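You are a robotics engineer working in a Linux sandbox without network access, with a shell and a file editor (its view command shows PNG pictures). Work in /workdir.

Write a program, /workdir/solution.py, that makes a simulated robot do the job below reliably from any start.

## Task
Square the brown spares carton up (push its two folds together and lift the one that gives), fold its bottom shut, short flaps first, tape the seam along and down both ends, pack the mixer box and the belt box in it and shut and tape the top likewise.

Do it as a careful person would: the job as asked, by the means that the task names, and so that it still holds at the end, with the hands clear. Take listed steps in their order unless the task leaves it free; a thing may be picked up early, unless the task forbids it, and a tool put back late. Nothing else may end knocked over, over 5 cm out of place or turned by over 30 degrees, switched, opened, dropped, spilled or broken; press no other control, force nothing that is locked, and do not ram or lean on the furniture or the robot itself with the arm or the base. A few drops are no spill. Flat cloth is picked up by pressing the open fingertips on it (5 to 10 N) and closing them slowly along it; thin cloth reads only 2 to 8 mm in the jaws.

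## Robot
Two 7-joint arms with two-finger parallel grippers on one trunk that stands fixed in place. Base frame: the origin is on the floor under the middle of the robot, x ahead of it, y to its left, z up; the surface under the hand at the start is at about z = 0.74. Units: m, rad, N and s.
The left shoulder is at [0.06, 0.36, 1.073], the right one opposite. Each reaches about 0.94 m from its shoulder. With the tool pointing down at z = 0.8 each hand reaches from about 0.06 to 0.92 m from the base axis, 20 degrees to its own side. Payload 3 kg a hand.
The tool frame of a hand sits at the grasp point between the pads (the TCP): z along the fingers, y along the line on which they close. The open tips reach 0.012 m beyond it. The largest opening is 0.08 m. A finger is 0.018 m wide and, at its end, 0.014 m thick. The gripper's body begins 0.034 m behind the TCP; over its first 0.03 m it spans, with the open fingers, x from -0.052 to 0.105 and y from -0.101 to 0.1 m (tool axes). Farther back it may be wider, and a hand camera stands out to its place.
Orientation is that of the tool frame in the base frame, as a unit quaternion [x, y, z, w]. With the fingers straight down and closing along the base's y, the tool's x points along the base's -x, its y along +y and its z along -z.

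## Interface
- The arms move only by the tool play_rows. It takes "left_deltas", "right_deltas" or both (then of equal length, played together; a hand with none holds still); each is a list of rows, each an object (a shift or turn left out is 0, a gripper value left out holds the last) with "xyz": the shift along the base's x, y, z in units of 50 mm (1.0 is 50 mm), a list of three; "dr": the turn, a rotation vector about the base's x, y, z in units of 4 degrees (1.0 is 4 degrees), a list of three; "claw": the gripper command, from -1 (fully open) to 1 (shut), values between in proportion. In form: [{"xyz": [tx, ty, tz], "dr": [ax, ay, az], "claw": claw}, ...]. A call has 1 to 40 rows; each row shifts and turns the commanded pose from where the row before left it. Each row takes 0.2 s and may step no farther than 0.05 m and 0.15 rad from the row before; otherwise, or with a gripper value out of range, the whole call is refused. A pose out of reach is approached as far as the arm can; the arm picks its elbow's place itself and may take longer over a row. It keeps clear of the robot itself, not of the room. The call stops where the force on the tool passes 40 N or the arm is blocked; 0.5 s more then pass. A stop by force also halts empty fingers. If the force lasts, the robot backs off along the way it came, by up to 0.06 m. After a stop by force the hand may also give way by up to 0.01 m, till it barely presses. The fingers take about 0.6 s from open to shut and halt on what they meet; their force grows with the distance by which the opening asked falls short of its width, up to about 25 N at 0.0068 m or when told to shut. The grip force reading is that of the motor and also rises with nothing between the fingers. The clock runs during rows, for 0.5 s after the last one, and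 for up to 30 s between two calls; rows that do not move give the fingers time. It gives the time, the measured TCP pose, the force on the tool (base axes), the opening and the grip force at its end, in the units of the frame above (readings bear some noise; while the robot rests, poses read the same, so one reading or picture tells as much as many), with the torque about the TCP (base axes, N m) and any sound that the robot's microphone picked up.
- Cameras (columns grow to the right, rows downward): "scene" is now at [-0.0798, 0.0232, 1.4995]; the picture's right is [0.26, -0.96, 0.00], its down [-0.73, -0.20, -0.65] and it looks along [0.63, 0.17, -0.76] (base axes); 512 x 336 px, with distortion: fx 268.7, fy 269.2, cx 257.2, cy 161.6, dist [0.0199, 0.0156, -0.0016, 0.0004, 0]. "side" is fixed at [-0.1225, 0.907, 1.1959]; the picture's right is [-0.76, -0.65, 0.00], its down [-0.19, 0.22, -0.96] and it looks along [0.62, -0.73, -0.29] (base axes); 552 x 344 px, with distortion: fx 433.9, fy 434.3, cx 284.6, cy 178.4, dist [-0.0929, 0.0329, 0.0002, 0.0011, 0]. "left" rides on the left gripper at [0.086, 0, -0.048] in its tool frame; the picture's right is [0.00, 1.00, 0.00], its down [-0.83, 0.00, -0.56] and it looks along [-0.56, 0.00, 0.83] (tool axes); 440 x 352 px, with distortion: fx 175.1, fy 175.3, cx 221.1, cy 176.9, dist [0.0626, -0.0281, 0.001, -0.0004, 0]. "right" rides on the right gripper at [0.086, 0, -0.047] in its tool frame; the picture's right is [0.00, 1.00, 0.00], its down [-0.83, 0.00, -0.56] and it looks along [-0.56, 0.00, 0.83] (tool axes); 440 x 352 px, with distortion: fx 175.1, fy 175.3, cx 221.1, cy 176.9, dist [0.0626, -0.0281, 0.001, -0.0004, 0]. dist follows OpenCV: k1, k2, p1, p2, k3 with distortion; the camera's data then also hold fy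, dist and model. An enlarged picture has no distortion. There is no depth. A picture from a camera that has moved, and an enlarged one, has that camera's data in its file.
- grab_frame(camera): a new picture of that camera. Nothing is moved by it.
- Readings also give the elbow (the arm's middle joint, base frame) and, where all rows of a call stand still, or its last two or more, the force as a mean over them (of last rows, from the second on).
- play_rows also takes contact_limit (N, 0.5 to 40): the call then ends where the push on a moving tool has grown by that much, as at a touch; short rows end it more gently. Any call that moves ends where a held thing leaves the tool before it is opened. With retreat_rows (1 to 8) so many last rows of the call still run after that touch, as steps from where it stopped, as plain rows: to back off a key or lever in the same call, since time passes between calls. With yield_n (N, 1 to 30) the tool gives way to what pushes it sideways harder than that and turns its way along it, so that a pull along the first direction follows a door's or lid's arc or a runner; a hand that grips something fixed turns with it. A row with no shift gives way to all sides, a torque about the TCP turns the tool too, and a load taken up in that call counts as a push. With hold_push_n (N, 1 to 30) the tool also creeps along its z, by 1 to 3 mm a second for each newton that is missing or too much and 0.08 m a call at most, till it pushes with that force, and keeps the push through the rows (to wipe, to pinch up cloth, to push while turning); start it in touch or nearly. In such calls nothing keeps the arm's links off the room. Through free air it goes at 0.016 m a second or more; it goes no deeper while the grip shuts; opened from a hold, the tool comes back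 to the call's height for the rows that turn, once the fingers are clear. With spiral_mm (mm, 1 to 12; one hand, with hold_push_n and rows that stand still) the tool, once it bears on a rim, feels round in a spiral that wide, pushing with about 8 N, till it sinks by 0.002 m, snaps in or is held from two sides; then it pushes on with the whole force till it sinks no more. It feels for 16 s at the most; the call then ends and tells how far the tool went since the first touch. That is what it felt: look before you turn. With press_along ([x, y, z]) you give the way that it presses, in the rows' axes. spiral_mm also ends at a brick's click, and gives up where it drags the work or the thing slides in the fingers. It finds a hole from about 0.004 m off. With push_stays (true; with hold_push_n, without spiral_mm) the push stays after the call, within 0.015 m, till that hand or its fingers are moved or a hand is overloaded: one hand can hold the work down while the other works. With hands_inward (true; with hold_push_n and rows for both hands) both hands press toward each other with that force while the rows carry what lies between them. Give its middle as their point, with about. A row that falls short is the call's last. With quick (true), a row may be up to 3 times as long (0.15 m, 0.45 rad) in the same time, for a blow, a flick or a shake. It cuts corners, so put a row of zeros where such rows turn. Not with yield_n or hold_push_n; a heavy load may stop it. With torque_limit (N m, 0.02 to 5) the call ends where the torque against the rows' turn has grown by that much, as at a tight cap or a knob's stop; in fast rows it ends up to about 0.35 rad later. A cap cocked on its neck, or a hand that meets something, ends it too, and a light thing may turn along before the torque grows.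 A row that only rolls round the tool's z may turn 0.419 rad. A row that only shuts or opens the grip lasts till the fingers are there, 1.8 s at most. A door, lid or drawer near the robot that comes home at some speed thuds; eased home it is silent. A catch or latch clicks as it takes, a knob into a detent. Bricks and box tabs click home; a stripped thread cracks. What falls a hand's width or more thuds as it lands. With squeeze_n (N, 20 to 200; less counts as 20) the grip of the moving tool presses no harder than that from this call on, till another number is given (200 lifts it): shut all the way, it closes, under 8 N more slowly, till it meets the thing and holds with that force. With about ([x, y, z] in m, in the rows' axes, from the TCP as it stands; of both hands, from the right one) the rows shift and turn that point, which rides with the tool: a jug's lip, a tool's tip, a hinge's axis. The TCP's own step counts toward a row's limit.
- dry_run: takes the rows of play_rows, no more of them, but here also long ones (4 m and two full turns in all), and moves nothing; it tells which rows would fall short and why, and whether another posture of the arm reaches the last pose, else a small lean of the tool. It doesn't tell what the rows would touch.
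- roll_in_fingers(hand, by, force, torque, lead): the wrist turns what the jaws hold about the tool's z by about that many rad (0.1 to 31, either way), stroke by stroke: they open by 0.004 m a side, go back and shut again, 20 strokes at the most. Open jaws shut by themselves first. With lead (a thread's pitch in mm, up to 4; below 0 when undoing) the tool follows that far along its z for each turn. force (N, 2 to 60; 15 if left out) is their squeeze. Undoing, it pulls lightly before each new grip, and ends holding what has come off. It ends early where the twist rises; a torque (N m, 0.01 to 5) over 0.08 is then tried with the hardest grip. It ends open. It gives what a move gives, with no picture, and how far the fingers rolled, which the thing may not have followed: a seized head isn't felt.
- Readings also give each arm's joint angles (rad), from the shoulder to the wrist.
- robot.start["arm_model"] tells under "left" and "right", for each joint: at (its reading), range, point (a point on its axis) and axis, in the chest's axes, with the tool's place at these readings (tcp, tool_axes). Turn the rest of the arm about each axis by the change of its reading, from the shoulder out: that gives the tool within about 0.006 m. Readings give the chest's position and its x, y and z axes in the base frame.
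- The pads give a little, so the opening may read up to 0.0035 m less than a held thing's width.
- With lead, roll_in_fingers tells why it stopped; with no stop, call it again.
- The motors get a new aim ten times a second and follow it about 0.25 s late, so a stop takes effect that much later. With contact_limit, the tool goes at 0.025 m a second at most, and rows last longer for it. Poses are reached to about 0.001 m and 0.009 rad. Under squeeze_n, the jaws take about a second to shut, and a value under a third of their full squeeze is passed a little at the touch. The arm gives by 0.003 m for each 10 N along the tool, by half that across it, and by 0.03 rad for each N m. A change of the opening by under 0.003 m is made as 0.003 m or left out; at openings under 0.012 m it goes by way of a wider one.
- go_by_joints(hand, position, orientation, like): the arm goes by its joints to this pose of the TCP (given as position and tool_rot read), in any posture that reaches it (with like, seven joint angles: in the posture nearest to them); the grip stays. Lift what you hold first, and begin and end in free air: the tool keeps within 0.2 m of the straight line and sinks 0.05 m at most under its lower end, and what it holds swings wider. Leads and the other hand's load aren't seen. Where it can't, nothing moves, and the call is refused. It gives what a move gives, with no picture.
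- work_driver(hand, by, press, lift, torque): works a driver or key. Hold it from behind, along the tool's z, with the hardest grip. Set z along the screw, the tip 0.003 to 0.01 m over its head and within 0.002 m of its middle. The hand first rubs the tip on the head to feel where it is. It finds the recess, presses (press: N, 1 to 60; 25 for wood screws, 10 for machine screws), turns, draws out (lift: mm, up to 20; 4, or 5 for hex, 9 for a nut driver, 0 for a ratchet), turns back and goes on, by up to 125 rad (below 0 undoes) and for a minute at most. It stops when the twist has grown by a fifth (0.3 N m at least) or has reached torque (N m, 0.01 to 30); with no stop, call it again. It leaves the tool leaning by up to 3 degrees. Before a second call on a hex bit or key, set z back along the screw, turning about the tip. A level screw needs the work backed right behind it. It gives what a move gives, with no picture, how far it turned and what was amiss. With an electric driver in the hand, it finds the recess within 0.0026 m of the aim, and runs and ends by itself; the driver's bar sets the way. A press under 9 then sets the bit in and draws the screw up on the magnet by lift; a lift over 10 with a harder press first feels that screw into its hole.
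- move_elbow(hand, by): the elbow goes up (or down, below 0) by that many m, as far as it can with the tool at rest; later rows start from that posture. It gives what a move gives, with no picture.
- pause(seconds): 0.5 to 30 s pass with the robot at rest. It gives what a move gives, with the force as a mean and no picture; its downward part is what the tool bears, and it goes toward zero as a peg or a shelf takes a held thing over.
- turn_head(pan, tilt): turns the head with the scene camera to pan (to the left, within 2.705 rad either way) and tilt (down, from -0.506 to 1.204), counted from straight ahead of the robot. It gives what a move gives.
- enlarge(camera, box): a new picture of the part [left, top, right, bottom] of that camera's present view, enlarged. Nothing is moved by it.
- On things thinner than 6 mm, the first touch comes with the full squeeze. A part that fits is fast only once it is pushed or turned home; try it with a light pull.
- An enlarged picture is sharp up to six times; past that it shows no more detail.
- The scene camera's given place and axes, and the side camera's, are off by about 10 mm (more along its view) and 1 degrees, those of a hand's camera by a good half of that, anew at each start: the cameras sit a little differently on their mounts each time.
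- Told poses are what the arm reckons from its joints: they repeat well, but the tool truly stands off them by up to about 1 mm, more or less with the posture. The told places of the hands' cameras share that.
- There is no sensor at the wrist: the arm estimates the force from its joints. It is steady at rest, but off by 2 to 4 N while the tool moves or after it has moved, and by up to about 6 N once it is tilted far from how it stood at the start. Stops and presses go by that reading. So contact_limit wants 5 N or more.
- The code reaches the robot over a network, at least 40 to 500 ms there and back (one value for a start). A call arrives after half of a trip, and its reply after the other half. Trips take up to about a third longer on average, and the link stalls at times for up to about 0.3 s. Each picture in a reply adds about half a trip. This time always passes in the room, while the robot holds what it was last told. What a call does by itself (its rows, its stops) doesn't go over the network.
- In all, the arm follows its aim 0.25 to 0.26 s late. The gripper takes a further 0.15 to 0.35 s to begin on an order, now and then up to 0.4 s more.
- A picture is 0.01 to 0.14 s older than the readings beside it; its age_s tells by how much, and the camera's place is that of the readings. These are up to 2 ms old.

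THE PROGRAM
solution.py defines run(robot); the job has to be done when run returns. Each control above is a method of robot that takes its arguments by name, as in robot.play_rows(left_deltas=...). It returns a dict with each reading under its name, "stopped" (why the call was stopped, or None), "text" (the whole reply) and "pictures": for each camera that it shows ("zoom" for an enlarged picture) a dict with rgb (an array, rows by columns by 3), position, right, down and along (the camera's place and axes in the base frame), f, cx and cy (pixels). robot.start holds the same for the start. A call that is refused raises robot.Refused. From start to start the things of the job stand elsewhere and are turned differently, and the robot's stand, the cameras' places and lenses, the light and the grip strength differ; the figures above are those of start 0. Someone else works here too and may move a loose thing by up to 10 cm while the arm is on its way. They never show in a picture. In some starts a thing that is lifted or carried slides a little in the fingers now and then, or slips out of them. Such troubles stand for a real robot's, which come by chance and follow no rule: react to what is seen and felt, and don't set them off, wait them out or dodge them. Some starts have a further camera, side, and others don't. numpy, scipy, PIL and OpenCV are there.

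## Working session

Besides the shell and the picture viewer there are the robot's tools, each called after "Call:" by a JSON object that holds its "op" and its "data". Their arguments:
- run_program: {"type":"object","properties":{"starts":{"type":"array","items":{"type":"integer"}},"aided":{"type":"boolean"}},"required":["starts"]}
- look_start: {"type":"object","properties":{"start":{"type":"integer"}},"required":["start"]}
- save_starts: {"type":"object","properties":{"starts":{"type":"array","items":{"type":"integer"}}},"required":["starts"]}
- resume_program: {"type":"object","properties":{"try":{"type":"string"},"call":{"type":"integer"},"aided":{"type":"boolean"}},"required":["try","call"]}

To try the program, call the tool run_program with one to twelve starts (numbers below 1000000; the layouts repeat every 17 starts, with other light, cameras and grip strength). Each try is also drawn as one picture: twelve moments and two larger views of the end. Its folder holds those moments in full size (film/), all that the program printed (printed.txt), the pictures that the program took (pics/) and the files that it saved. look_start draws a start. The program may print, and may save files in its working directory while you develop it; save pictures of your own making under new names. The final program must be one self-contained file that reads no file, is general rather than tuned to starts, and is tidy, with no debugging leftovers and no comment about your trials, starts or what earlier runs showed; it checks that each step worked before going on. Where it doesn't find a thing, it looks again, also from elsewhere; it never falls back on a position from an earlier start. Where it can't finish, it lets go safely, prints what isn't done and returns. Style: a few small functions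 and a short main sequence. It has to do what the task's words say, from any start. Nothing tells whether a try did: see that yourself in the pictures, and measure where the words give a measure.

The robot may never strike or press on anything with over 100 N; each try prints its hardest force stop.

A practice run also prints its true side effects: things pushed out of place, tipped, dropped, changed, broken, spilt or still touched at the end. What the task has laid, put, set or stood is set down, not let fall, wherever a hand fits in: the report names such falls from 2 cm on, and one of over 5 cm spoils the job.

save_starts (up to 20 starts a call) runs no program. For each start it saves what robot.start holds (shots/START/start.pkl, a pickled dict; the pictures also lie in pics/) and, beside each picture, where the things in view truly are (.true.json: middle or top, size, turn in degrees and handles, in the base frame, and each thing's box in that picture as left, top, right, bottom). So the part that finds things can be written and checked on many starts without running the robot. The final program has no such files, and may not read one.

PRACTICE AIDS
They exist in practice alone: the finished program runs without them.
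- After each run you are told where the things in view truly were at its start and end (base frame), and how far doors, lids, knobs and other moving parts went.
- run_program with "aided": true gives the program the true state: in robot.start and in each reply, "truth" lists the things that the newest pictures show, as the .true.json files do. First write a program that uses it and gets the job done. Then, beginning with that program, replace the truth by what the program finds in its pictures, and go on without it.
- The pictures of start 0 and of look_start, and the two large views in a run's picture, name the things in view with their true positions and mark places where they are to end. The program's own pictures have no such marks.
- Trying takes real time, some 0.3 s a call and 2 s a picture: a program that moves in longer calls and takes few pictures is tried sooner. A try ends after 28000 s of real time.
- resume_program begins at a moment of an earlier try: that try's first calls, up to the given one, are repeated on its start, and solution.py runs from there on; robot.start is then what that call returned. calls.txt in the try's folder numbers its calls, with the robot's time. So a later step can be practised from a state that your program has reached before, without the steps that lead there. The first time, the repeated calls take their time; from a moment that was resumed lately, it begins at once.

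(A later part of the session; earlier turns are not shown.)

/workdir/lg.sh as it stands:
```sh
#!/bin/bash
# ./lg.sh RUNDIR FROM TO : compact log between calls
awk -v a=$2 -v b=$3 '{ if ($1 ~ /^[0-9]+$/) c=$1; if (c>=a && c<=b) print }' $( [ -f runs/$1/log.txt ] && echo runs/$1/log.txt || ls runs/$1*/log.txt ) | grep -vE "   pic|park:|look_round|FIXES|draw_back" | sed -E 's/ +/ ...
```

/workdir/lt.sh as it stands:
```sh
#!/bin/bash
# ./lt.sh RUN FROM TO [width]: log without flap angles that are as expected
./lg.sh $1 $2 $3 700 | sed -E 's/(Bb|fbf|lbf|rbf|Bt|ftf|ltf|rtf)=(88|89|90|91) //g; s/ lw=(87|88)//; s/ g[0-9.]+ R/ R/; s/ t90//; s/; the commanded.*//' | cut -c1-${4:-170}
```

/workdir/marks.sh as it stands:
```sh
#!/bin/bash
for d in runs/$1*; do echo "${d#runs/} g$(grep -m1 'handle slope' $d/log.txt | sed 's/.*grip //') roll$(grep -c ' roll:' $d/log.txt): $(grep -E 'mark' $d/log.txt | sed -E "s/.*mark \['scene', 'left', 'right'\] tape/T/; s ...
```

```bash
cd /workdir; grep -A1 -E "fit belt" runs/071_start62/log.txt | grep "fit belt" | sed -n '1,6p' | cut -c1-150; echo; grep -E "fit belt" runs/071_start64/log.txt | cut -c1-150; echo;  grep -E "fit belt" runs/071_start60/log.txt | cut -c1-150; echo; ./lt.sh 071_start67 1 125 170 | grep -vE "let_go|find_flat"
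```

```text
      fit belt box s OK [0.535 0.068] 43.6 [] (227, 1.0, 0.044, 1820, 0.65) err(0.1 0.5 -0.4)
      fit belt box s OK [0.535 0.069] 43.6 [] (226, 1.0, 0.043, 1816, 0.65) err(0.1 0.6 -0.4)
      fit belt box l OK [0.533 0.067] 43.9 [] (116, 1.0, 0.07, -1867, 0.6) err(-2.0 1.0 -0.1)
      fit belt box s OK [0.642 0.244] 89.4 [] (254, 1.0, 0.053, 4027, 0.78) err(0.6 -1.7 -0.6)
      fit belt box l NO [0.638 0.241] 89.6 [] (132, 1.0, 0.093, -2246, 0.72) err(-1.8 1.8 -0.4)
      fit belt box s OK [0.642 0.243] 89.6 [] (249, 1.0, 0.045, 4207, 0.77) err(0.4 -1.7 -0.4)

      fit belt box s OK [ 0.797 -0.123] 11.0 [] (200, 1.0, 0.049, 1951, 0.69) err(-2.1 2.3 0.0)
      fit belt box s OK [ 0.797 -0.123] 10.9 [] (198, 1.0, 0.046, 2016, 0.68) err(-1.9 2.4 -0.1)
      fit belt box r NO [ 0.796 -0.123] -169.2 [] (127, 1.0, 0.097, -477, 0.64) err(-1.0 2.4 -0.2)
      fit belt box s OK [ 0.798 -0.123] 10.8 [] (203, 1.0, 0.049, 1943, 0.7) err(-2.1 2.5 -0.2)
      fit belt box r NO [ 0.796 -0.122] -168.5 [] (119, 1.0, 0.087, -325, 0.6) err(-1.0 0.8 0.5)
      fit belt box s OK [ 0.797 -0.123] 10.8 [] (202, 1.0, 0.046, 1990, 0.7) err(-1.9 2.3 -0.2)
      fit belt box r NO [ 0.796 -0.122] -169.0 [] (122, 1.0, 0.087, -351, 0.62) err(-0.7 1.0 -0.0)
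      fit belt box s OK [ 0.797 -0.122] 11.2 [] (205, 1.0, 0.052, 1899, 0.71) err(-2.1 1.6 0.2)
      fit belt box s OK [ 0.797 -0.122] 11.1 [] (199, 1.0, 0.046, 2006, 0.69) err(-1.8 1.7 0.1)
      fit belt box r NO [ 0.796 -0.124] -168.8 [] (115, 1.0, 0.087, -327, 0.59) err(-0.8 3.0 0.2)
      fit belt box s OK [0.54 0.2 ] 89.9 [] (261, 1.0, 0.035, 2711, 0.76) err(-0.7 0.7 -0.1)
      fit belt box l OK [0.542 0.2  ] 90.1 [] (130, 1.0, 0.06, -1904, 0.73) err(-0.9 2.9 0.1)

      fit belt box s OK [0.476 0.136] 119.3 [] (236, 1.0, 0.029, 2721, 0.65) err(1.0 -1.9 -0.7)
      fit belt box s OK [0.476 0.136] 119.3 [] (234, 1.0, 0.029, 2711, 0.64) err(1.0 -1.9 -0.7)
      fit belt box l OK [0.536 0.147] 121.3 [] (55, 1.0, 0.04, 217, 0.29) err(-0.8 0.8 0.3)
      fit belt box s OK [0.55  0.152] 121.3 [] (230, 1.0, 0.028, 3343, 0.64) err(0.6 -2.3 -0.7)
      fit belt box l OK [0.548 0.149] 121.9 [] (126, 1.0, 0.032, -661, 0.68) err(-1.0 0.0 -0.1)
      fit belt box s OK [0.543 0.245] 89.3 [] (277, 1.0, 0.024, 5535, 0.77) err(2.7 -3.1 -0.7)
      fit belt box l OK [0.539 0.24 ] 89.8 [] (121, 1.0, 0.028, -1074, 0.7) err(-1.5 1.0 -0.2)

3 look:430 turn_head t4 | [.428, -.118, .742] y-111 t0 
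 fit flat carton lrlrs OK [.401 -.188] 69.4 [] (1263, .88, .007, 128502, .61) err(.4 -.2 .4)
 fit flat carton lrlrs OK [.402 -.187] -110.2 [] (1431, 1.0, .002, 128622, .69) err(-.9 .2 .8)
 fit flat carton s OK [.402 -.187] -110.2 [] (431, .99, .004, 58533, .71) err(-1.1 .2 .8)
 fit tape gun s OK [.33 -.556] 22.4 [] (233, 1.0, .0, 11325, .41) err(2.1 -1.8 .4)
 fit mixer box s OK [.325 .161] 18.2 [] (239, 1.0, .011, -2283, .69) err(2.1 -1.8 .2)
 fit belt box s OK [.546 .088] 23.6 [] (181, 1.0, .046, 659, .56) err(-.4 -1.9 .6)
 fit mixer box s OK [.325 .161] 18.2 [] (240, 1.0, .006, -2173, .7) err(2.1 -1.8 .2)
27 pick:521 t26 L[.325 .161 .841] F[0 3 3] g80.2 | lw=2 [.428, -.118, .742] y-111 t0 
 fit mixer box l OK [.327 .159] -161.8 [] (150, 1.0, .002, -2307, .67) err(1.1 .2 .2)
29 pick:523 t29 L[.327 .159 .771] F[1 0 3] g80.2 | lw=2 [.428, -.118, .742] y-111 t0 
30 grip:156 t32 L[.327 .16 .771] F[-1 3 7] g49.0 | lw=2 [.428, -.118, .742] y-111 t0 
31 carry:533 t36 L[.34 .239 .817] F[0 0 1] g49.0 | lw=2 [.428, -.118, .742] y-111 t0 
32 set_down:163 t39 L[.34 .239 .77 ] F[2 2 0] g49.0 | lw=2 [.428, -.118, .742] y-111 t0 STOP in row 2 (left hand): the force on the tool changed by as much as was asked
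33 set_down:166 t41 L[.34 .239 .771] F[0 2 1] g80.2 | lw=2 [.428, -.118, .742] y-111 t0 
 fit belt box s OK [.546 .088] 23.7 [] (177, 1.0, .046, 651, .55) err(-.4 -1.9 .7)
39 pick:521 t56 L[.546 .089 .84 ] F[2 0 2] g80.2 | lw=2 [.428, -.118, .742] y-111 t0 
 fit belt box l NO [.545 .088] 23.8 [] (112, 1.0, .085, -1902, .58) err(.5 -2.0 .8)
# 40 Trouble: the belt box is not where it was
 fit belt box s OK [.545 .088] 23.6 [] (180, 1.0, .045, 699, .56) err(-.2 -2.0 .6)
52 pick:521 t75 L[.546 .089 .839] F[0 2 2] g80.2 | lw=2 [.428, -.118, .742] y-111 t0 
 fit belt box l OK [.545 .088] 24.0 [] (115, 1.0, .066, -1728, .59) err(.3 -1.8 1.0)
54 pick:523 t79 L[.546 .088 .766] F[1 1 2] g80.2 | lw=2 [.428, -.118, .742] y-111 t0 
55 grip:156 t81 L[.546 .088 .766] F[0 1 1] g54.0 | lw=2 [.428, -.118, .742] y-111 t0 
56 carry:533 t85 L[.541 .24 .812] F[1 -1 0] g54.0 | lw=2 [.428, -.118, .742] y-111 t0 
57 set_down:163 t88 L[.541 .24 .766] F[1 1 2] g54.0 | lw=2 [.428, -.118, .742] y-111 t0 STOP in row 2 (left hand): the force on the tool changed by as much as was asked
58 set_down:166 t89 L[.541 .24 .766] F[1 0 2] g79.8 | lw=2 [.428, -.118, .742] y-111 t0 
61 drag_flat:560 t99 L[.442 -.075 .812] F[1 1 2] R[.36 -.3 .812] F[0 1 0] g60.0 | lw=2 [.428, -.118, .742] y-111 t0 
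 fit flat carton s OK [.402 -.187] -110.2 [] (297, .99, .003, 29788, .48) err(-1.2 .5 .8)
63 drag_flat:562 t100 L[.443 -.075 .77 ] F[2 2 4] R[.361 -.3 .77 ] F[-2 1 2] g60.0 | lw=2 [.428, -.118, .742] y-111 t0 
64 drag_flat:563 t102 L[.444 -.075 .762] F[-2 6 15] R[.36 -.3 .764] F[-4 -1 26] g60.0 | lw=2 [.428, -.118, .743] y-111 t1 
65 drag_flat:564 t103 L[.449 -.073 .763] F[1 2 3] R[.37 -.299 .764] F[0 0 4] g60.0 | lw=2 [.436, -.115, .743] y-110 t1 STOP in row 3 (right hand): the force on the tool p
# 65 Trouble: stopped in row 3 (right hand): the force on the tool passed its limit at 40 N (the readings are from after the stop)
 fit flat carton lrlrs OK [.408 -.184] -108.3 [] (1439, 1.0, .002, 130511, .7) err(.1 -.4 .7)
 fit flat carton lrlrs OK [.408 -.184] -108.3 [] (1439, 1.0, .002, 130511, .7) err(.1 -.4 .7)
 fit flat carton s OK [.408 -.184] -108.4 [] (436, 1.0, .005, 60038, .72) err(.3 -.4 .6)
 fit tape gun s OK [.329 -.557] 22.5 [] (229, 1.0, .0, 10186, .4) err(1.7 -2.4 .5)
 fit mixer box s OK [.337 .238] 89.7 [] (367, 1.0, .013, 3775, .78) err(.6 2.9 -.3)
 fit belt box s OK [.539 .241] 90.0 [] (278, 1.0, .044, 3571, .73) err(-1.2 -1.5 -.0)
 fit belt box s OK [.54 .241] 89.8 [] (281, 1.0, .043, 3607, .74) err(-1.3 -1.5 -.2)
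 fit mixer box s OK [.337 .238] 89.7 [] (366, 1.0, .013, 3739, .78) err(.7 2.9 -.3)
98 drag_flat:560 t138 L[.447 -.07 .811] F[2 1 3] R[.37 -.297 .811] F[1 0 1] g60.0 | lw=2 [.433, -.113, .742] y-109 t0 
 fit flat carton s OK [.408 -.184] -108.3 [] (317, .99, .003, 31936, .51) err(-.3 -.5 .7)
100 drag_flat:562 t139 L[.446 -.071 .769] F[-2 1 2] R[.37 -.298 .77 ] F[0 0 0] g60.0 | lw=2 [.433, -.113, .742] y-109 t0 
101 drag_flat:563 t141 L[.446 -.07 .762] F[-5 4 15] R[.371 -.298 .764] F[-5 -2 26] g59.7 | lw=2 [.433, -.113, .743] y-109 t1 
102 drag_flat:564 t144 L[.51 -.034 .763] F[0 0 2] R[.48 -.271 .765] F[-1 1 3] g60.0 | lw=2 [.503, -.078, .743] y-98 t1 STOP in row 12 (right hand): the force on the tool 
# 102 Trouble: stopped in row 12 (right hand): the force on the tool passed its limit at 40 N (the readings are from after the stop)
 fit flat carton lrlrs OK [.492 -.152] -97.7 [] (1491, .99, .003, 147900, .74) err(-.4 -.5 .3)
 fit flat carton lrlrs OK [.492 -.152] -97.7 [] (1489, .99, .003, 147938, .74) err(-.4 -.6 .3)
 fit flat carton s OK [.492 -.152] -97.8 [] (495, .98, .005, 77238, .78) err(-.5 -.6 .2)
 fit tape gun s OK [.328 -.556] 22.4 [] (213, 1.0, .0, 9220, .37) err(.8 -1.4 .4)
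```

```bash
cd /workdir && ls && cat core.py
```

```text
__pycache__
aid.py
chroma.py
core.py
eyes.py
htest.py
kin.py
last.sh
layouts.py
lg.sh
lib0.py
lt.sh
main.py
marks.sh
mk.sh
mont.py
off.py
old
pics
reach.py
rs.sh
runs
shots
skills.py
sm.sh
solution.py
start0
t.py
vis.py
vtest.py
vtest2.py
"""Squares up a flat carton, shuts and tapes its bottom, packs two boxes in it, and shuts and tapes its top.

Lengths are in metres and angles in degrees. Poses are 4 x 4 matrices in the base frame.
"""
from collections import namedtuple
from functools import partial
from itertools import islice

import cv2
import numpy as np
from scipy.optimize import least_squares
from scipy.spatial.transform import Rotation
from scipy.stats import siegelslopes

X, Y, Z = np.eye(3)
HANDS = ("left", "right")
TABLE = 0.74
LENGTH, WIDTH, WALL, FLAP, CARD = 0.22, 0.15, 0.102, 0.075, 0.003
END = LENGTH / 2 + CARD
UPSIDE_DOWN, UPRIGHT = 0.176, 0.102     # height of the standing carton's rim


class Trouble(Exception):
    """A step did not work."""


# Geometry

def cs(angle):
    return np.cos(np.radians(angle)), np.sin(np.radians(angle))


def wrap(angle, period=360):
    return (angle + period / 2) % period - period / 2


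def shift(x=0.0, y=0.0, z=0.0):
    T = np.eye(4)
    T[:3, 3] = x, y, z
    return T


def turn(axis, angle):
    T = np.eye(4)
    T[:3, :3] = Rotation.from_rotvec(np.radians(angle) * axis).as_matrix()
    return T


def spot(x, y, yaw):
    """A frame on the table top."""
    return shift(x, y, TABLE) @ turn(Z, yaw)


def yaw_of(T):
    return np.degrees(np.arctan2(T[1, 0], T[0, 0]))


def facing(T, yaw):
    """The frame or its half turn, whichever is nearer to this yaw."""
    return T @ turn(Z, 180 * (abs(wrap(yaw_of(T) - yaw)) > 90))


def raised(T, height):
    """The pose moved straight up to at least this height over the table."""
    return shift(z=max(0, TABLE + height - T[2, 3])) @ T


def tips(x, y, z, camera, lean=0.0):
    """The tool pointing down with its fingertips at x, y, z, its camera on the bearing
    `camera`, and leaning toward the camera by `lean`."""
    return shift(x, y, z) @ turn(Z, camera) @ turn(Y, lean) @ turn(X, 180) @ shift(z=-0.012)


def step_between(A, B):
    return B[:3, 3] - A[:3, 3], Rotation.from_matrix(B[:3, :3] @ A[:3, :3].T).as_rotvec()


def distance(A, B):
    return np.linalg.norm(B[:3, 3] - A[:3, 3])


def way_between(A, B):
    """Frames on the table that lead from A to B."""
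    d, r = step_between(A, B)
    return [shift(*(k * d)) @ A @ turn(Z, k * np.degrees(r[2])) for k in np.linspace(0, 1, 9)[1:]]


# Moving

PARK = {"left": tips(0.5, 0.24, 1.08, 180), "right": tips(0.5, -0.44, 1.08, 180)}
POSTURE = {"left": [-0.14, -0.2, -0.12, 2.3, 0.0, 1.0, -0.25], "right": [-0.1, -0.2, -0.08, 2.3, 0.0, 1.0, -0.18]}


class Arms:
    """Moves the hands through absolute poses, and knows where each took what it holds."""

    def __init__(self, robot):
        self.robot, self.now, self.sounds, self.taken_at = robot, dict(robot.start), "", {}
        self.aim = {hand: self.pose(hand) for hand in HANDS}

    def call(self, control, **arguments):
        try:
            reply = getattr(self.robot, control)(**arguments)
        except self.robot.Refused as refusal:
            raise Trouble(str(refusal))
        self.now.update(reply)
        self.sounds += str(reply.get("heard") or "")
        return reply

    def pose(self, hand):
        T = shift(*self.now[hand + "_position"])
        T[:3, :3] = Rotation.from_quat(self.now[hand + "_tool_rot"]).as_matrix()
        return T

    def rows(self, paths, step, swing):
        rows = {hand: [] for hand in paths}
        for i in range(max(map(len, paths.values()))):
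            goals = {hand: path[min(i, len(path) - 1)] for hand, path in paths.items()}
            steps = {hand: step_between(self.aim[hand], goal) for hand, goal in goals.items()}
            n = 1 + int(max(max(np.linalg.norm(d) / step, np.linalg.norm(r) / swing) for d, r in steps.values()))
            for hand, (d, r) in steps.items():
                rows[hand] += [{"xyz": list(d / n / 0.05), "dr": list(np.degrees(r) / n / 4)} for _ in range(n)]
            self.aim.update(goals)
        return rows

    def move(self, step=0.04, swing=0.13, gap=None, settle=0, touch=None, **paths):
        """Takes each hand named through its poses. With `touch` it may end early, at that force."""
        rows = self.rows(paths, step, swing)
        for played in rows.values():
            played += [{"xyz": [0, 0, 0]} for _ in range(settle)]
            if gap is not None:
                played[0]["claw"] = 1 - gap / 0.04
        for i in range(0, len(played), 40):
            part = {hand + "_deltas": rows[hand][i:i + 40] for hand in rows}
            reply = self.call("play_rows", **part, **({"contact_limit": touch} if touch else {}))
            if reply["stopped"]:
                break
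        off = max(distance(self.aim[hand], self.pose(hand)) for hand in rows)
        if reply["stopped"] or off > (0.004 if "short" in reply["text"] else 0.02):
            self.aim.update({hand: self.pose(hand) for hand in rows})
            if not (touch and reply["stopped"]):
                raise Trouble(reply["stopped"] or "a pose was out of reach")

    def both(self, frames, path, **options):
        """The left hand follows the path, the right one its image half a turn about the frame's z."""
        frames = np.reshape(frames, (-1, 4, 4))
        self.move(left=[F @ T for F in frames for T in path], right=[F @ turn(Z, 180) @ T for F in frames for T in path], **options)

    def jaws(self, hand, gap):
        self.call("play_rows", **{hand + "_deltas": [{"claw": 1 - gap / 0.04}]})

    def holds(self, hand):
        return hand in self.taken_at and self.now[hand + "_finger_gap"] > 0.001

    def grip(self, hand, width):
        self.jaws(hand, 0)
        if not max(0.001, width - 0.005) < self.now[hand + "_finger_gap"] < width + 0.003:
            raise Trouble("the grip missed")
        self.taken_at[hand] = self.aim[hand]

    def set_down(self, hand, goal, gap):
        """Lowers what the hand holds till it stands, and lets go of it."""
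        self.move(touch=7, **{hand: [shift(z=-0.003) @ goal]})
        if distance(self.pose(hand), goal) > 0.03 and self.holds(hand):
            raise Trouble("something is in the way of setting down")
        self.jaws(hand, gap)
        del self.taken_at[hand]

    def put_back(self, hand, place):
        self.move(**{hand: [raised(self.aim[hand], 0.26), raised(place, 0.26), shift(z=0.04) @ place]})
        self.set_down(hand, place, 0.075)

    def attempt(self, action, *arguments, **options):
        """Does what can be done of an action that nothing depends on."""
        try:
            action(*arguments, **options)
        except Trouble as trouble:
            print("Cut short:", trouble)

    def park(self):
        self.attempt(self.move, **{hand: [raised(self.aim[hand], 0.32), PARK[hand]] for hand in HANDS})
        for hand in HANDS:
            if np.abs(np.subtract(self.now[hand + "_joint angles"], POSTURE[hand])).max() > 0.35:
                self.call("go_by_joints", hand=hand, position=list(PARK[hand][:3, 3]), orientation=[0, 1, 0, 0], like=POSTURE[hand])
                self.aim[hand] = PARK[hand]

    def let_go(self):
        """After trouble: returns what is held to where it was, and draws the hands back."""
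        for hand in sorted(HANDS, key=self.holds):
            self.aim[hand] = self.pose(hand)
            if self.holds(hand):
                self.attempt(self.put_back, hand, self.taken_at[hand])
            self.taken_at.pop(hand, None)
            self.jaws(hand, 0.075)
            self.attempt(self.move, step=0.02, **{hand: [self.aim[hand] @ shift(z=-0.08 * (self.aim[hand][2, 3] < TABLE + 0.29))]})
            self.attempt(self.move, **{hand: [raised(self.aim[hand], 0.32)]})
        self.attempt(self.park)
```

```bash
cd /workdir && cat eyes.py
```

```text
# Seeing: things are models of convex parts whose outline is fitted to the edges of their paint on the table.

PAINTS = {"table": (0, 0), "grey": (0.3, -0.3), "card": (0.54, -0.66), "tape": (0.74, -1.08), "red": (1.25, -0.38),
          "teal": (-0.7, -0.27), "purple": (0.42, 0.45), "green": (-0.25, -0.39), "yellow": (0.45, -1.15)}


def block(xs, ys, zs):
    return np.array([(x, y, z, 1) for x in xs for y in ys for z in zs])


def both_ways(half):
    return -half, half


def flat_shape():
    def layers(x, y):
        return np.vstack([block([-x], both_ways(y), [0, 0.0055]), block([0.035], both_ways(y), [0]),
                          block([-0.035], both_ways(y), [0.013]), block([x], both_ways(y), [0.005, 0.013])])
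    return [layers(0.1867, WALL / 2), layers(0.183, 0.1265)]


def tube_shape(skew):
    c, s = cs(skew)
    xs, ys = np.array(both_ways(LENGTH / 2 + CARD)), both_ways(WALL / 2 + FLAP)
    return [np.vstack([block(xs, ys, [0]), block(xs + WIDTH * s, ys, [WIDTH * c + 2 * CARD])])]


def carton_shape(rim, skew, *flaps):
    """The standing carton; the flaps' angles, inward from upright: far, near, left, right."""
    parts = [block(both_ways(LENGTH / 2 + CARD), both_ways(WIDTH / 2 + CARD), [0, rim])]
    for angle, side, (out, half) in zip(flaps, (0, 180, 90, 270), [(LENGTH, WIDTH)] * 2 + [(WIDTH, LENGTH)] * 2):
        crease = turn(Z, side) @ shift(out / 2, 0, rim - 0.004 * (out == LENGTH)) @ turn(Y, -angle)
        parts.append(block([0, CARD], both_ways(half / 2 - 0.002), [0, FLAP + 0.004 * (out == LENGTH)]) @ crease.T)
    return [part + np.outer(part[:, 1], [np.radians(skew), 0, 0, 0]) for part in parts]


def end_shape(skew):
    part = block(both_ways(WIDTH / 2 + CARD), both_ways((UPSIDE_DOWN + CARD) / 2), [0, LENGTH + 2 * CARD])
    return [part + np.outer(part[:, 2] - LENGTH / 2, [np.radians(skew), 0, 0, 0])]


def gun_shape():
    roll = [block([0.129 + 0.054 * c], [0.026 + 0.054 * s], [0.004, 0.054]) for c, s in map(cs, range(0, 360, 15))]
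    return [np.vstack(roll), block([-0.059, 0.07], both_ways(0.0115), [0.015, 0.041])]


class Thing:
    """What is looked for. Its shape may depend on angles, each given as (usual, tolerance)."""

    def __init__(self, name, paints, shape, angles=(), yaw=-90):
        self.name, self.paints, self.shape, self.yaw = name, paints, shape, yaw
        self.usual, self.tolerance = np.reshape(angles, (-1, 2)).T
        self.parts = shape(*self.usual)
        self.corners = np.vstack(self.parts)
        self.size = np.ptp(self.corners[:, :3], axis=0)


def box(name, paints, length, width, height):
    return Thing(name, paints, lambda: [block(both_ways(length / 2), both_ways(width / 2), [0, height])])


def standing(rim, short, long, play=25):
    return Thing("carton", ["card", "tape"], partial(carton_shape, rim), [(0, 9)] + [(short, 25)] * 2 + [(long, play)] * 2, 0)


FLAT = Thing("flat carton", ["card"], flat_shape)
TUBE = Thing("squared carton", ["card"], tube_shape, [(0, 9)])
ON_END = Thing("carton", ["card", "tape"], end_shape, [(0, 9)])
GUN = Thing("tape gun", ["red", "tape"], gun_shape)
MIXER = box("mixer box", ["teal"], 0.13, 0.05, 0.038)
BELT = box("belt box", ["purple"], 0.1, 0.054, 0.034)
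Seen = namedtuple("Seen", "thing pose angles views cover outline")


class View:
    """An enlarged picture, with each pixel's paint judged against the colour of the table."""

    def __init__(self, camera, picture, fixes):
        self.camera, self.fixes, self.f, self.middle = camera, fixes, picture["f"], np.array([picture["cx"], picture["cy"]])
        self.told = np.vstack([np.column_stack([picture[k] for k in ("right", "down", "along", "position")]), [0, 0, 0, 1]])
        self.light = cv2.GaussianBlur(np.float32(picture["rgb"]), (0, 0), 0.8) + 4
        self.tint = np.log(self.light[..., ::2] / self.light[..., 1:2])
        red, blue = self.tint[..., 0], self.tint[..., 1]
        bluish = (blue - red > 0.2) & (np.abs(blue + red) < 0.3)
        self.tint -= np.median(self.tint[bluish], axis=0) if bluish.mean() > 0.02 else np.float32([-0.28, 0.29])
        self.paint = np.argmin([((self.tint - tint) ** 2).sum(-1) for tint in np.float32(list(PAINTS.values()))], axis=0)

    def frame(self):
        fix = self.fixes[self.camera]
        T = shift(*fix[:3])
        T[:3, :3] = cv2.Rodrigues(fix[3:])[0]
        return self.told @ T

    def pixels(self, points):
        x, y, z, _ = np.linalg.solve(self.frame(), np.transpose(points))
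        return self.middle + self.f * np.stack([x, y], -1) / np.maximum(z, 0.02)[..., None]

    def ground(self, pixels, height=0.0):
        T = self.frame()
        rays = (pixels - self.middle) / self.f @ T[:3, :2].T + T[:3, 2]
        return T[:2, 3] + rays[..., :2] * (TABLE + height - T[2, 3]) / np.minimum(rays[..., 2:], -0.01)

    def mask(self, *paints):
        return np.uint8(np.isin(self.paint, [list(PAINTS).index(paint) for paint in paints]))

    def hulls(self, parts, pose):
        return [p[cv2.convexHull(np.float32(p), returnPoints=False)[:, 0]] for p in (self.pixels(part @ pose.T) for part in parts)]

    def silhouette(self, parts, pose):
        mask = np.zeros(self.paint.shape, np.uint8)
        for hull in self.hulls(parts, pose):
            cv2.fillConvexPoly(mask, np.int32(np.round(hull)), 1)
        return mask

    def mean(self, image, parts, pose):
        return cv2.mean(image, self.silhouette(parts, pose))[0]

    def edges(self, paints):
        """The points, finer than a pixel, where these paints end on the table, and the way inward at each."""
        def nearby(mask):
            mask = np.float32(cv2.erode(mask, np.ones((3, 3))))
            weight = cv2.GaussianBlur(mask, (0, 0), 2.5)
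            return cv2.GaussianBlur(self.tint * mask[..., None], (0, 0), 2.5) / (weight[..., None] + 1e-9), weight > 0.03

        (outer, by_table), (inner, by_thing) = nearby(self.mask("table")), nearby(self.mask(*paints))
        share = ((self.tint - outer) * (inner - outer)).sum(-1) / (((inner - outer) ** 2).sum(-1) + 1e-9) - 0.5
        slope = np.dstack(np.gradient(share)[::-1])
        steep = np.linalg.norm(slope, axis=-1)
        at = by_table & by_thing & (steep > 0.1) & (np.abs(share) < 0.5 * steep)
        inward = slope[at] / steep[at, None]
        return np.argwhere(at)[:, ::-1] - inward * (share[at] / steep[at])[:, None], inward

    def misses(self, points, parts, pose):
        """How far each point lies outside the outline of the parts, in metres."""
        def outside(hull):
            normals = (np.roll(hull, -1, 0) - hull) @ [[0, -1], [1, 0]]
            normals /= np.linalg.norm(normals, axis=1, keepdims=True) + 1e-9
            return (points @ normals.T - (hull * normals).sum(1)).max(1)

        return np.min([outside(hull) for hull in self.hulls(parts, pose)], axis=0) * self.scale(pose)

    def scale(self, pose):
        return np.linalg.solve(self.told, pose[:, 3])[2] / self.f

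    def along(self, edges, parts, pose, band):
        """Those edge points that lie near the outline and face the same way."""
        points, inward = edges
        off, inner = self.misses(points, parts, pose), self.misses(points + inward, parts, pose)
        return points[(np.abs(off) < band) & (off - inner > 0.6 * self.scale(pose))][::2]

    def guesses(self, thing):
        """Rough poses of the thing, at the largest patches of its paint."""
        x, y = self.ground(np.dstack(np.indices(self.paint.shape)[::-1]), thing.size[2] / 2).transpose(2, 0, 1)
        paint = np.float32(self.mask(*thing.paints) * ((x > 0.15) & (x < 1.0) & (np.abs(y) < 0.8)))
        for _ in range(3):
            seed = np.unravel_index(np.argmax(cv2.GaussianBlur(paint, (0, 0), 0.2 * self.f * thing.size[1])), paint.shape)
            tries = []
            for yaw in range(0, 360, 10):
                pose = spot(x[seed], y[seed], yaw) @ shift(*-thing.corners[:, :2].mean(0))
                shape = self.silhouette(thing.parts, pose)
                left, top, wide, high = cv2.boundingRect(shape)
                match = cv2.filter2D(paint - 0.5 * self.mask("table"), -1, np.float32(shape[top:top + high, left:left + wide]),
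                                     anchor=(0, 0), borderType=cv2.BORDER_CONSTANT)
                match[np.hypot(*(np.indices(paint.shape) - [[[top]], [[left]]])) > max(wide, high) / 2] = 0
                _, best, _, corner = cv2.minMaxLoc(match)
                moved = self.ground(np.add(seed[::-1], corner) - [left, top], thing.size[2] / 2) - [x[seed], y[seed]]
                tries.append((best, shift(*moved) @ pose))
            best, pose = max(tries, key=lambda pair: pair[0])
            if best > 15:
                yield pose
            paint[self.silhouette(thing.parts, pose) > 0] = 0


def fit(thing, views, guess, fixes=None):
    """The pose with which the thing's outline meets its edges, or None if it does not.
    Given the fixes, it also learns how the cameras sit on their mounts."""
    edges, count, cameras = [view.edges(thing.paints) for view in views], len(thing.usual), list(fixes or ())

    def unpack(p):
        for i, camera in enumerate(cameras):
            fixes[camera] = 0.01 * p[3 + count + 6 * i:][:6]
        parts = thing.shape(*thing.usual + thing.tolerance * p[3:3 + count] / 3)
        return parts, guess @ shift(0.01 * p[0], 0.01 * p[1]) @ turn(Z, 3 * p[2])

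    def misses(p, points):
        model = unpack(p)
        return np.concatenate([view.misses(some, *model) for view, some in zip(views, points)])

    def errors(p, points, soft):
        off = misses(p, points) / soft
        return np.concatenate([0.3 * np.sign(off) * np.sqrt(np.log1p(off ** 2)), 0.1 * p[:3], p[3:]])

    p = np.concatenate([np.zeros(3 + count)] + [100 * fixes[camera] for camera in cameras])
    for soft, band in ((0.015, 0.05), (0.004, 0.025), (0.001, 0.02)):
        points = [view.along(some, *unpack(p), band) for view, some in zip(views, edges)]
        p = least_squares(errors, p, args=(points, soft), max_nfev=40, ftol=1e-5).x
    close, (parts, pose) = np.abs(misses(p, points)) < 0.003, unpack(p)
    hollow = np.mean([view.mean(view.mask("table"), parts, pose) for view in views])
    cover = sum(((2.0 * view.mask(*thing.paints) - 1) * view.silhouette(parts, pose)).sum() for view in views)
    border = sum(cv2.morphologyEx(view.silhouette(parts, pose), cv2.MORPH_GRADIENT, np.ones((3, 3))).sum() for view in views)
    fit.note = (int(close.sum()), round(float(close.sum() / (len(close) + 1e-9)), 2), round(float(hollow), 3), int(cover), round(float(4 * close.sum() / (border + 1)), 2)); fit.last = pose, thing.usual + thing.tolerance * p[3:3 + count] / 3
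    if close.sum() > max(30, 0.6 * len(close)) and hollow < 0.08 and np.all(np.abs(p[3:3 + count]) < 3):
        return Seen(thing, pose, thing.usual + thing.tolerance * p[3:3 + count] / 3, views, cover, 4 * close.sum() / border)


def showing(seen, cameras, part, paint):
    """The share of this part of the carton that has this paint, judged against the card round it."""
    toward = {"tape": (12, -3.6), "teal": (-1.8, 0.6), "purple": (-0.25, 2.2)}[paint]

    def share(view):
        card = np.median(view.tint[view.silhouette(seen.thing.parts, seen.pose) > 0], axis=0)
        return view.mean(np.uint8((view.tint - card) @ toward > 1), [part], seen.pose)

    return max(share(view) for view in seen.views if view.camera in cameras)


class Worker(Arms):
    """The arms with their cameras."""
    BENCH = block([0.2, 1.0], [-0.75, 0.6], [TABLE])

    def __init__(self, robot):
        super().__init__(robot)
        self.fixes, self.whole, self.places = {camera: np.zeros(6) for camera in ("scene",) + HANDS}, None, {}

    def look(self, camera, points=BENCH):
        """A picture: with the head's camera, of these points."""
        high, wide = self.robot.start["pictures"][camera]["rgb"].shape[:2]
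        box = np.array([0, 0, wide, high])
        if camera == "scene":
            if self.whole is None:
                self.call("turn_head", pan=-0.1, tilt=0.85)
                self.whole = View(camera, self.call("grab_frame", camera=camera)["pictures"][camera], self.fixes)
            pixels = self.whole.pixels(points)
            box = np.clip([pixels.min(0) - 12, pixels.max(0) + 12], 0, [wide, high]).ravel()
        return View(camera, self.call("enlarge", camera=camera, box=[int(n) for n in box])["pictures"]["zoom"], self.fixes)

    def look_round(self, pose, viewpoints):
        """Pictures from both hands, at each pair of viewpoints over the pose."""
        views = []
        for pair in viewpoints:
            self.move(settle=1, **{hand: [spot(*pose[:2, 3], 0) @ T] for hand, T in zip(HANDS, pair)})
            views += [self.look(hand) for hand in HANDS]
        return views

    def survey(self):
        """Pictures of the table from the head and the hands, and again with the hands out to the sides."""
        yield from ((camera, self.look(camera)) for camera in self.fixes)
        self.move(settle=1, left=[shift(0.03, 0.25) @ PARK["left"]], right=[shift(0.03, -0.25) @ PARK["right"]])
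        yield from ((camera, self.look(camera)) for camera in self.fixes)

    def sightings(self, thing):
        """Rough poses of the thing, each with a picture."""
        for camera, view in self.survey():
            for guess in view.guesses(thing):
                yield guess, self.look(camera, thing.corners @ guess.T) if camera == "scene" else view

    def find(self, thing):
        for guess, view in self.sightings(thing):
            seen = fit(thing, [view], guess)
            if seen and seen.outline > 0.25:
                return seen
        raise Trouble("the %s is not to be seen" % thing.name)

    def confirm(self, thing, pose, camera="scene"):
        """A last look before touching, as things may have been moved. The arms may hide much."""
        view = self.look(camera, thing.corners @ pose.T)
        seen = fit(thing, [view], pose)
        if distance(seen.pose, pose) > 0.015 if seen else view.mean(view.mask("table"), thing.parts, pose) > 0.08:
            raise Trouble("the %s is not where it was" % thing.name)
        return seen.pose if seen else pose

    def find_flat(self):
        """Finds the flat carton, with its slots toward -x, and sets the cameras right on it."""
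        slots = [block([-0.04, -0.03], [side * 0.06, side * 0.12], [0.01]) for side in (-1, 1)]
        for guess, view in self.sightings(FLAT):
            views = self.look_round(guess, [(tips(0, 0.13, 0.27, 90), tips(0, -0.13, 0.27, 270)),
                                            (tips(-0.07, 0.15, 0.22, 170), tips(-0.07, -0.15, 0.22, 190))])
            self.park()
            view, before = self.look("scene", FLAT.corners @ guess.T), dict(self.fixes)
            seen = fit(FLAT, views + [view], guess, self.fixes)
            if seen:
                pose = min(seen.pose, seen.pose @ turn(Z, 180), key=lambda T: view.mean(view.light, slots, T))
                seen = fit(FLAT, views + [view], pose, self.fixes)
            if seen and fit(FLAT, [view], seen.pose):
                return seen
            self.fixes.update(before)
        raise Trouble("the flat carton is not to be seen")

    def find_carton(self, *things):
        """Measures the carton with all three cameras, and tells which of these it is; in doubt, the first."""
        for _, view in self.survey():
            guesses = {thing: facing(guess, thing.yaw) for thing in things for guess in islice(view.guesses(thing), 1)}
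            if not guesses:
                continue
            views = [self.look("scene", np.vstack([thing.corners @ guess.T for thing, guess in guesses.items()]))]
            views += self.look_round([*guesses.values()][0], [(tips(0.08, 0.16, 0.35, 60, 12), tips(0, -0.17, 0.35, 270, 12))])
            self.park()
            found = [fit(thing, views, guess) for thing, guess in guesses.items()]
            found = [seen for seen in found if seen and seen.outline > 0.2 and seen.cover > 0]
            if found:
                return max(found, key=lambda seen: seen.cover * (1.02 if seen.thing is things[0] else 1))
        raise Trouble("the carton is not as it should be")
```

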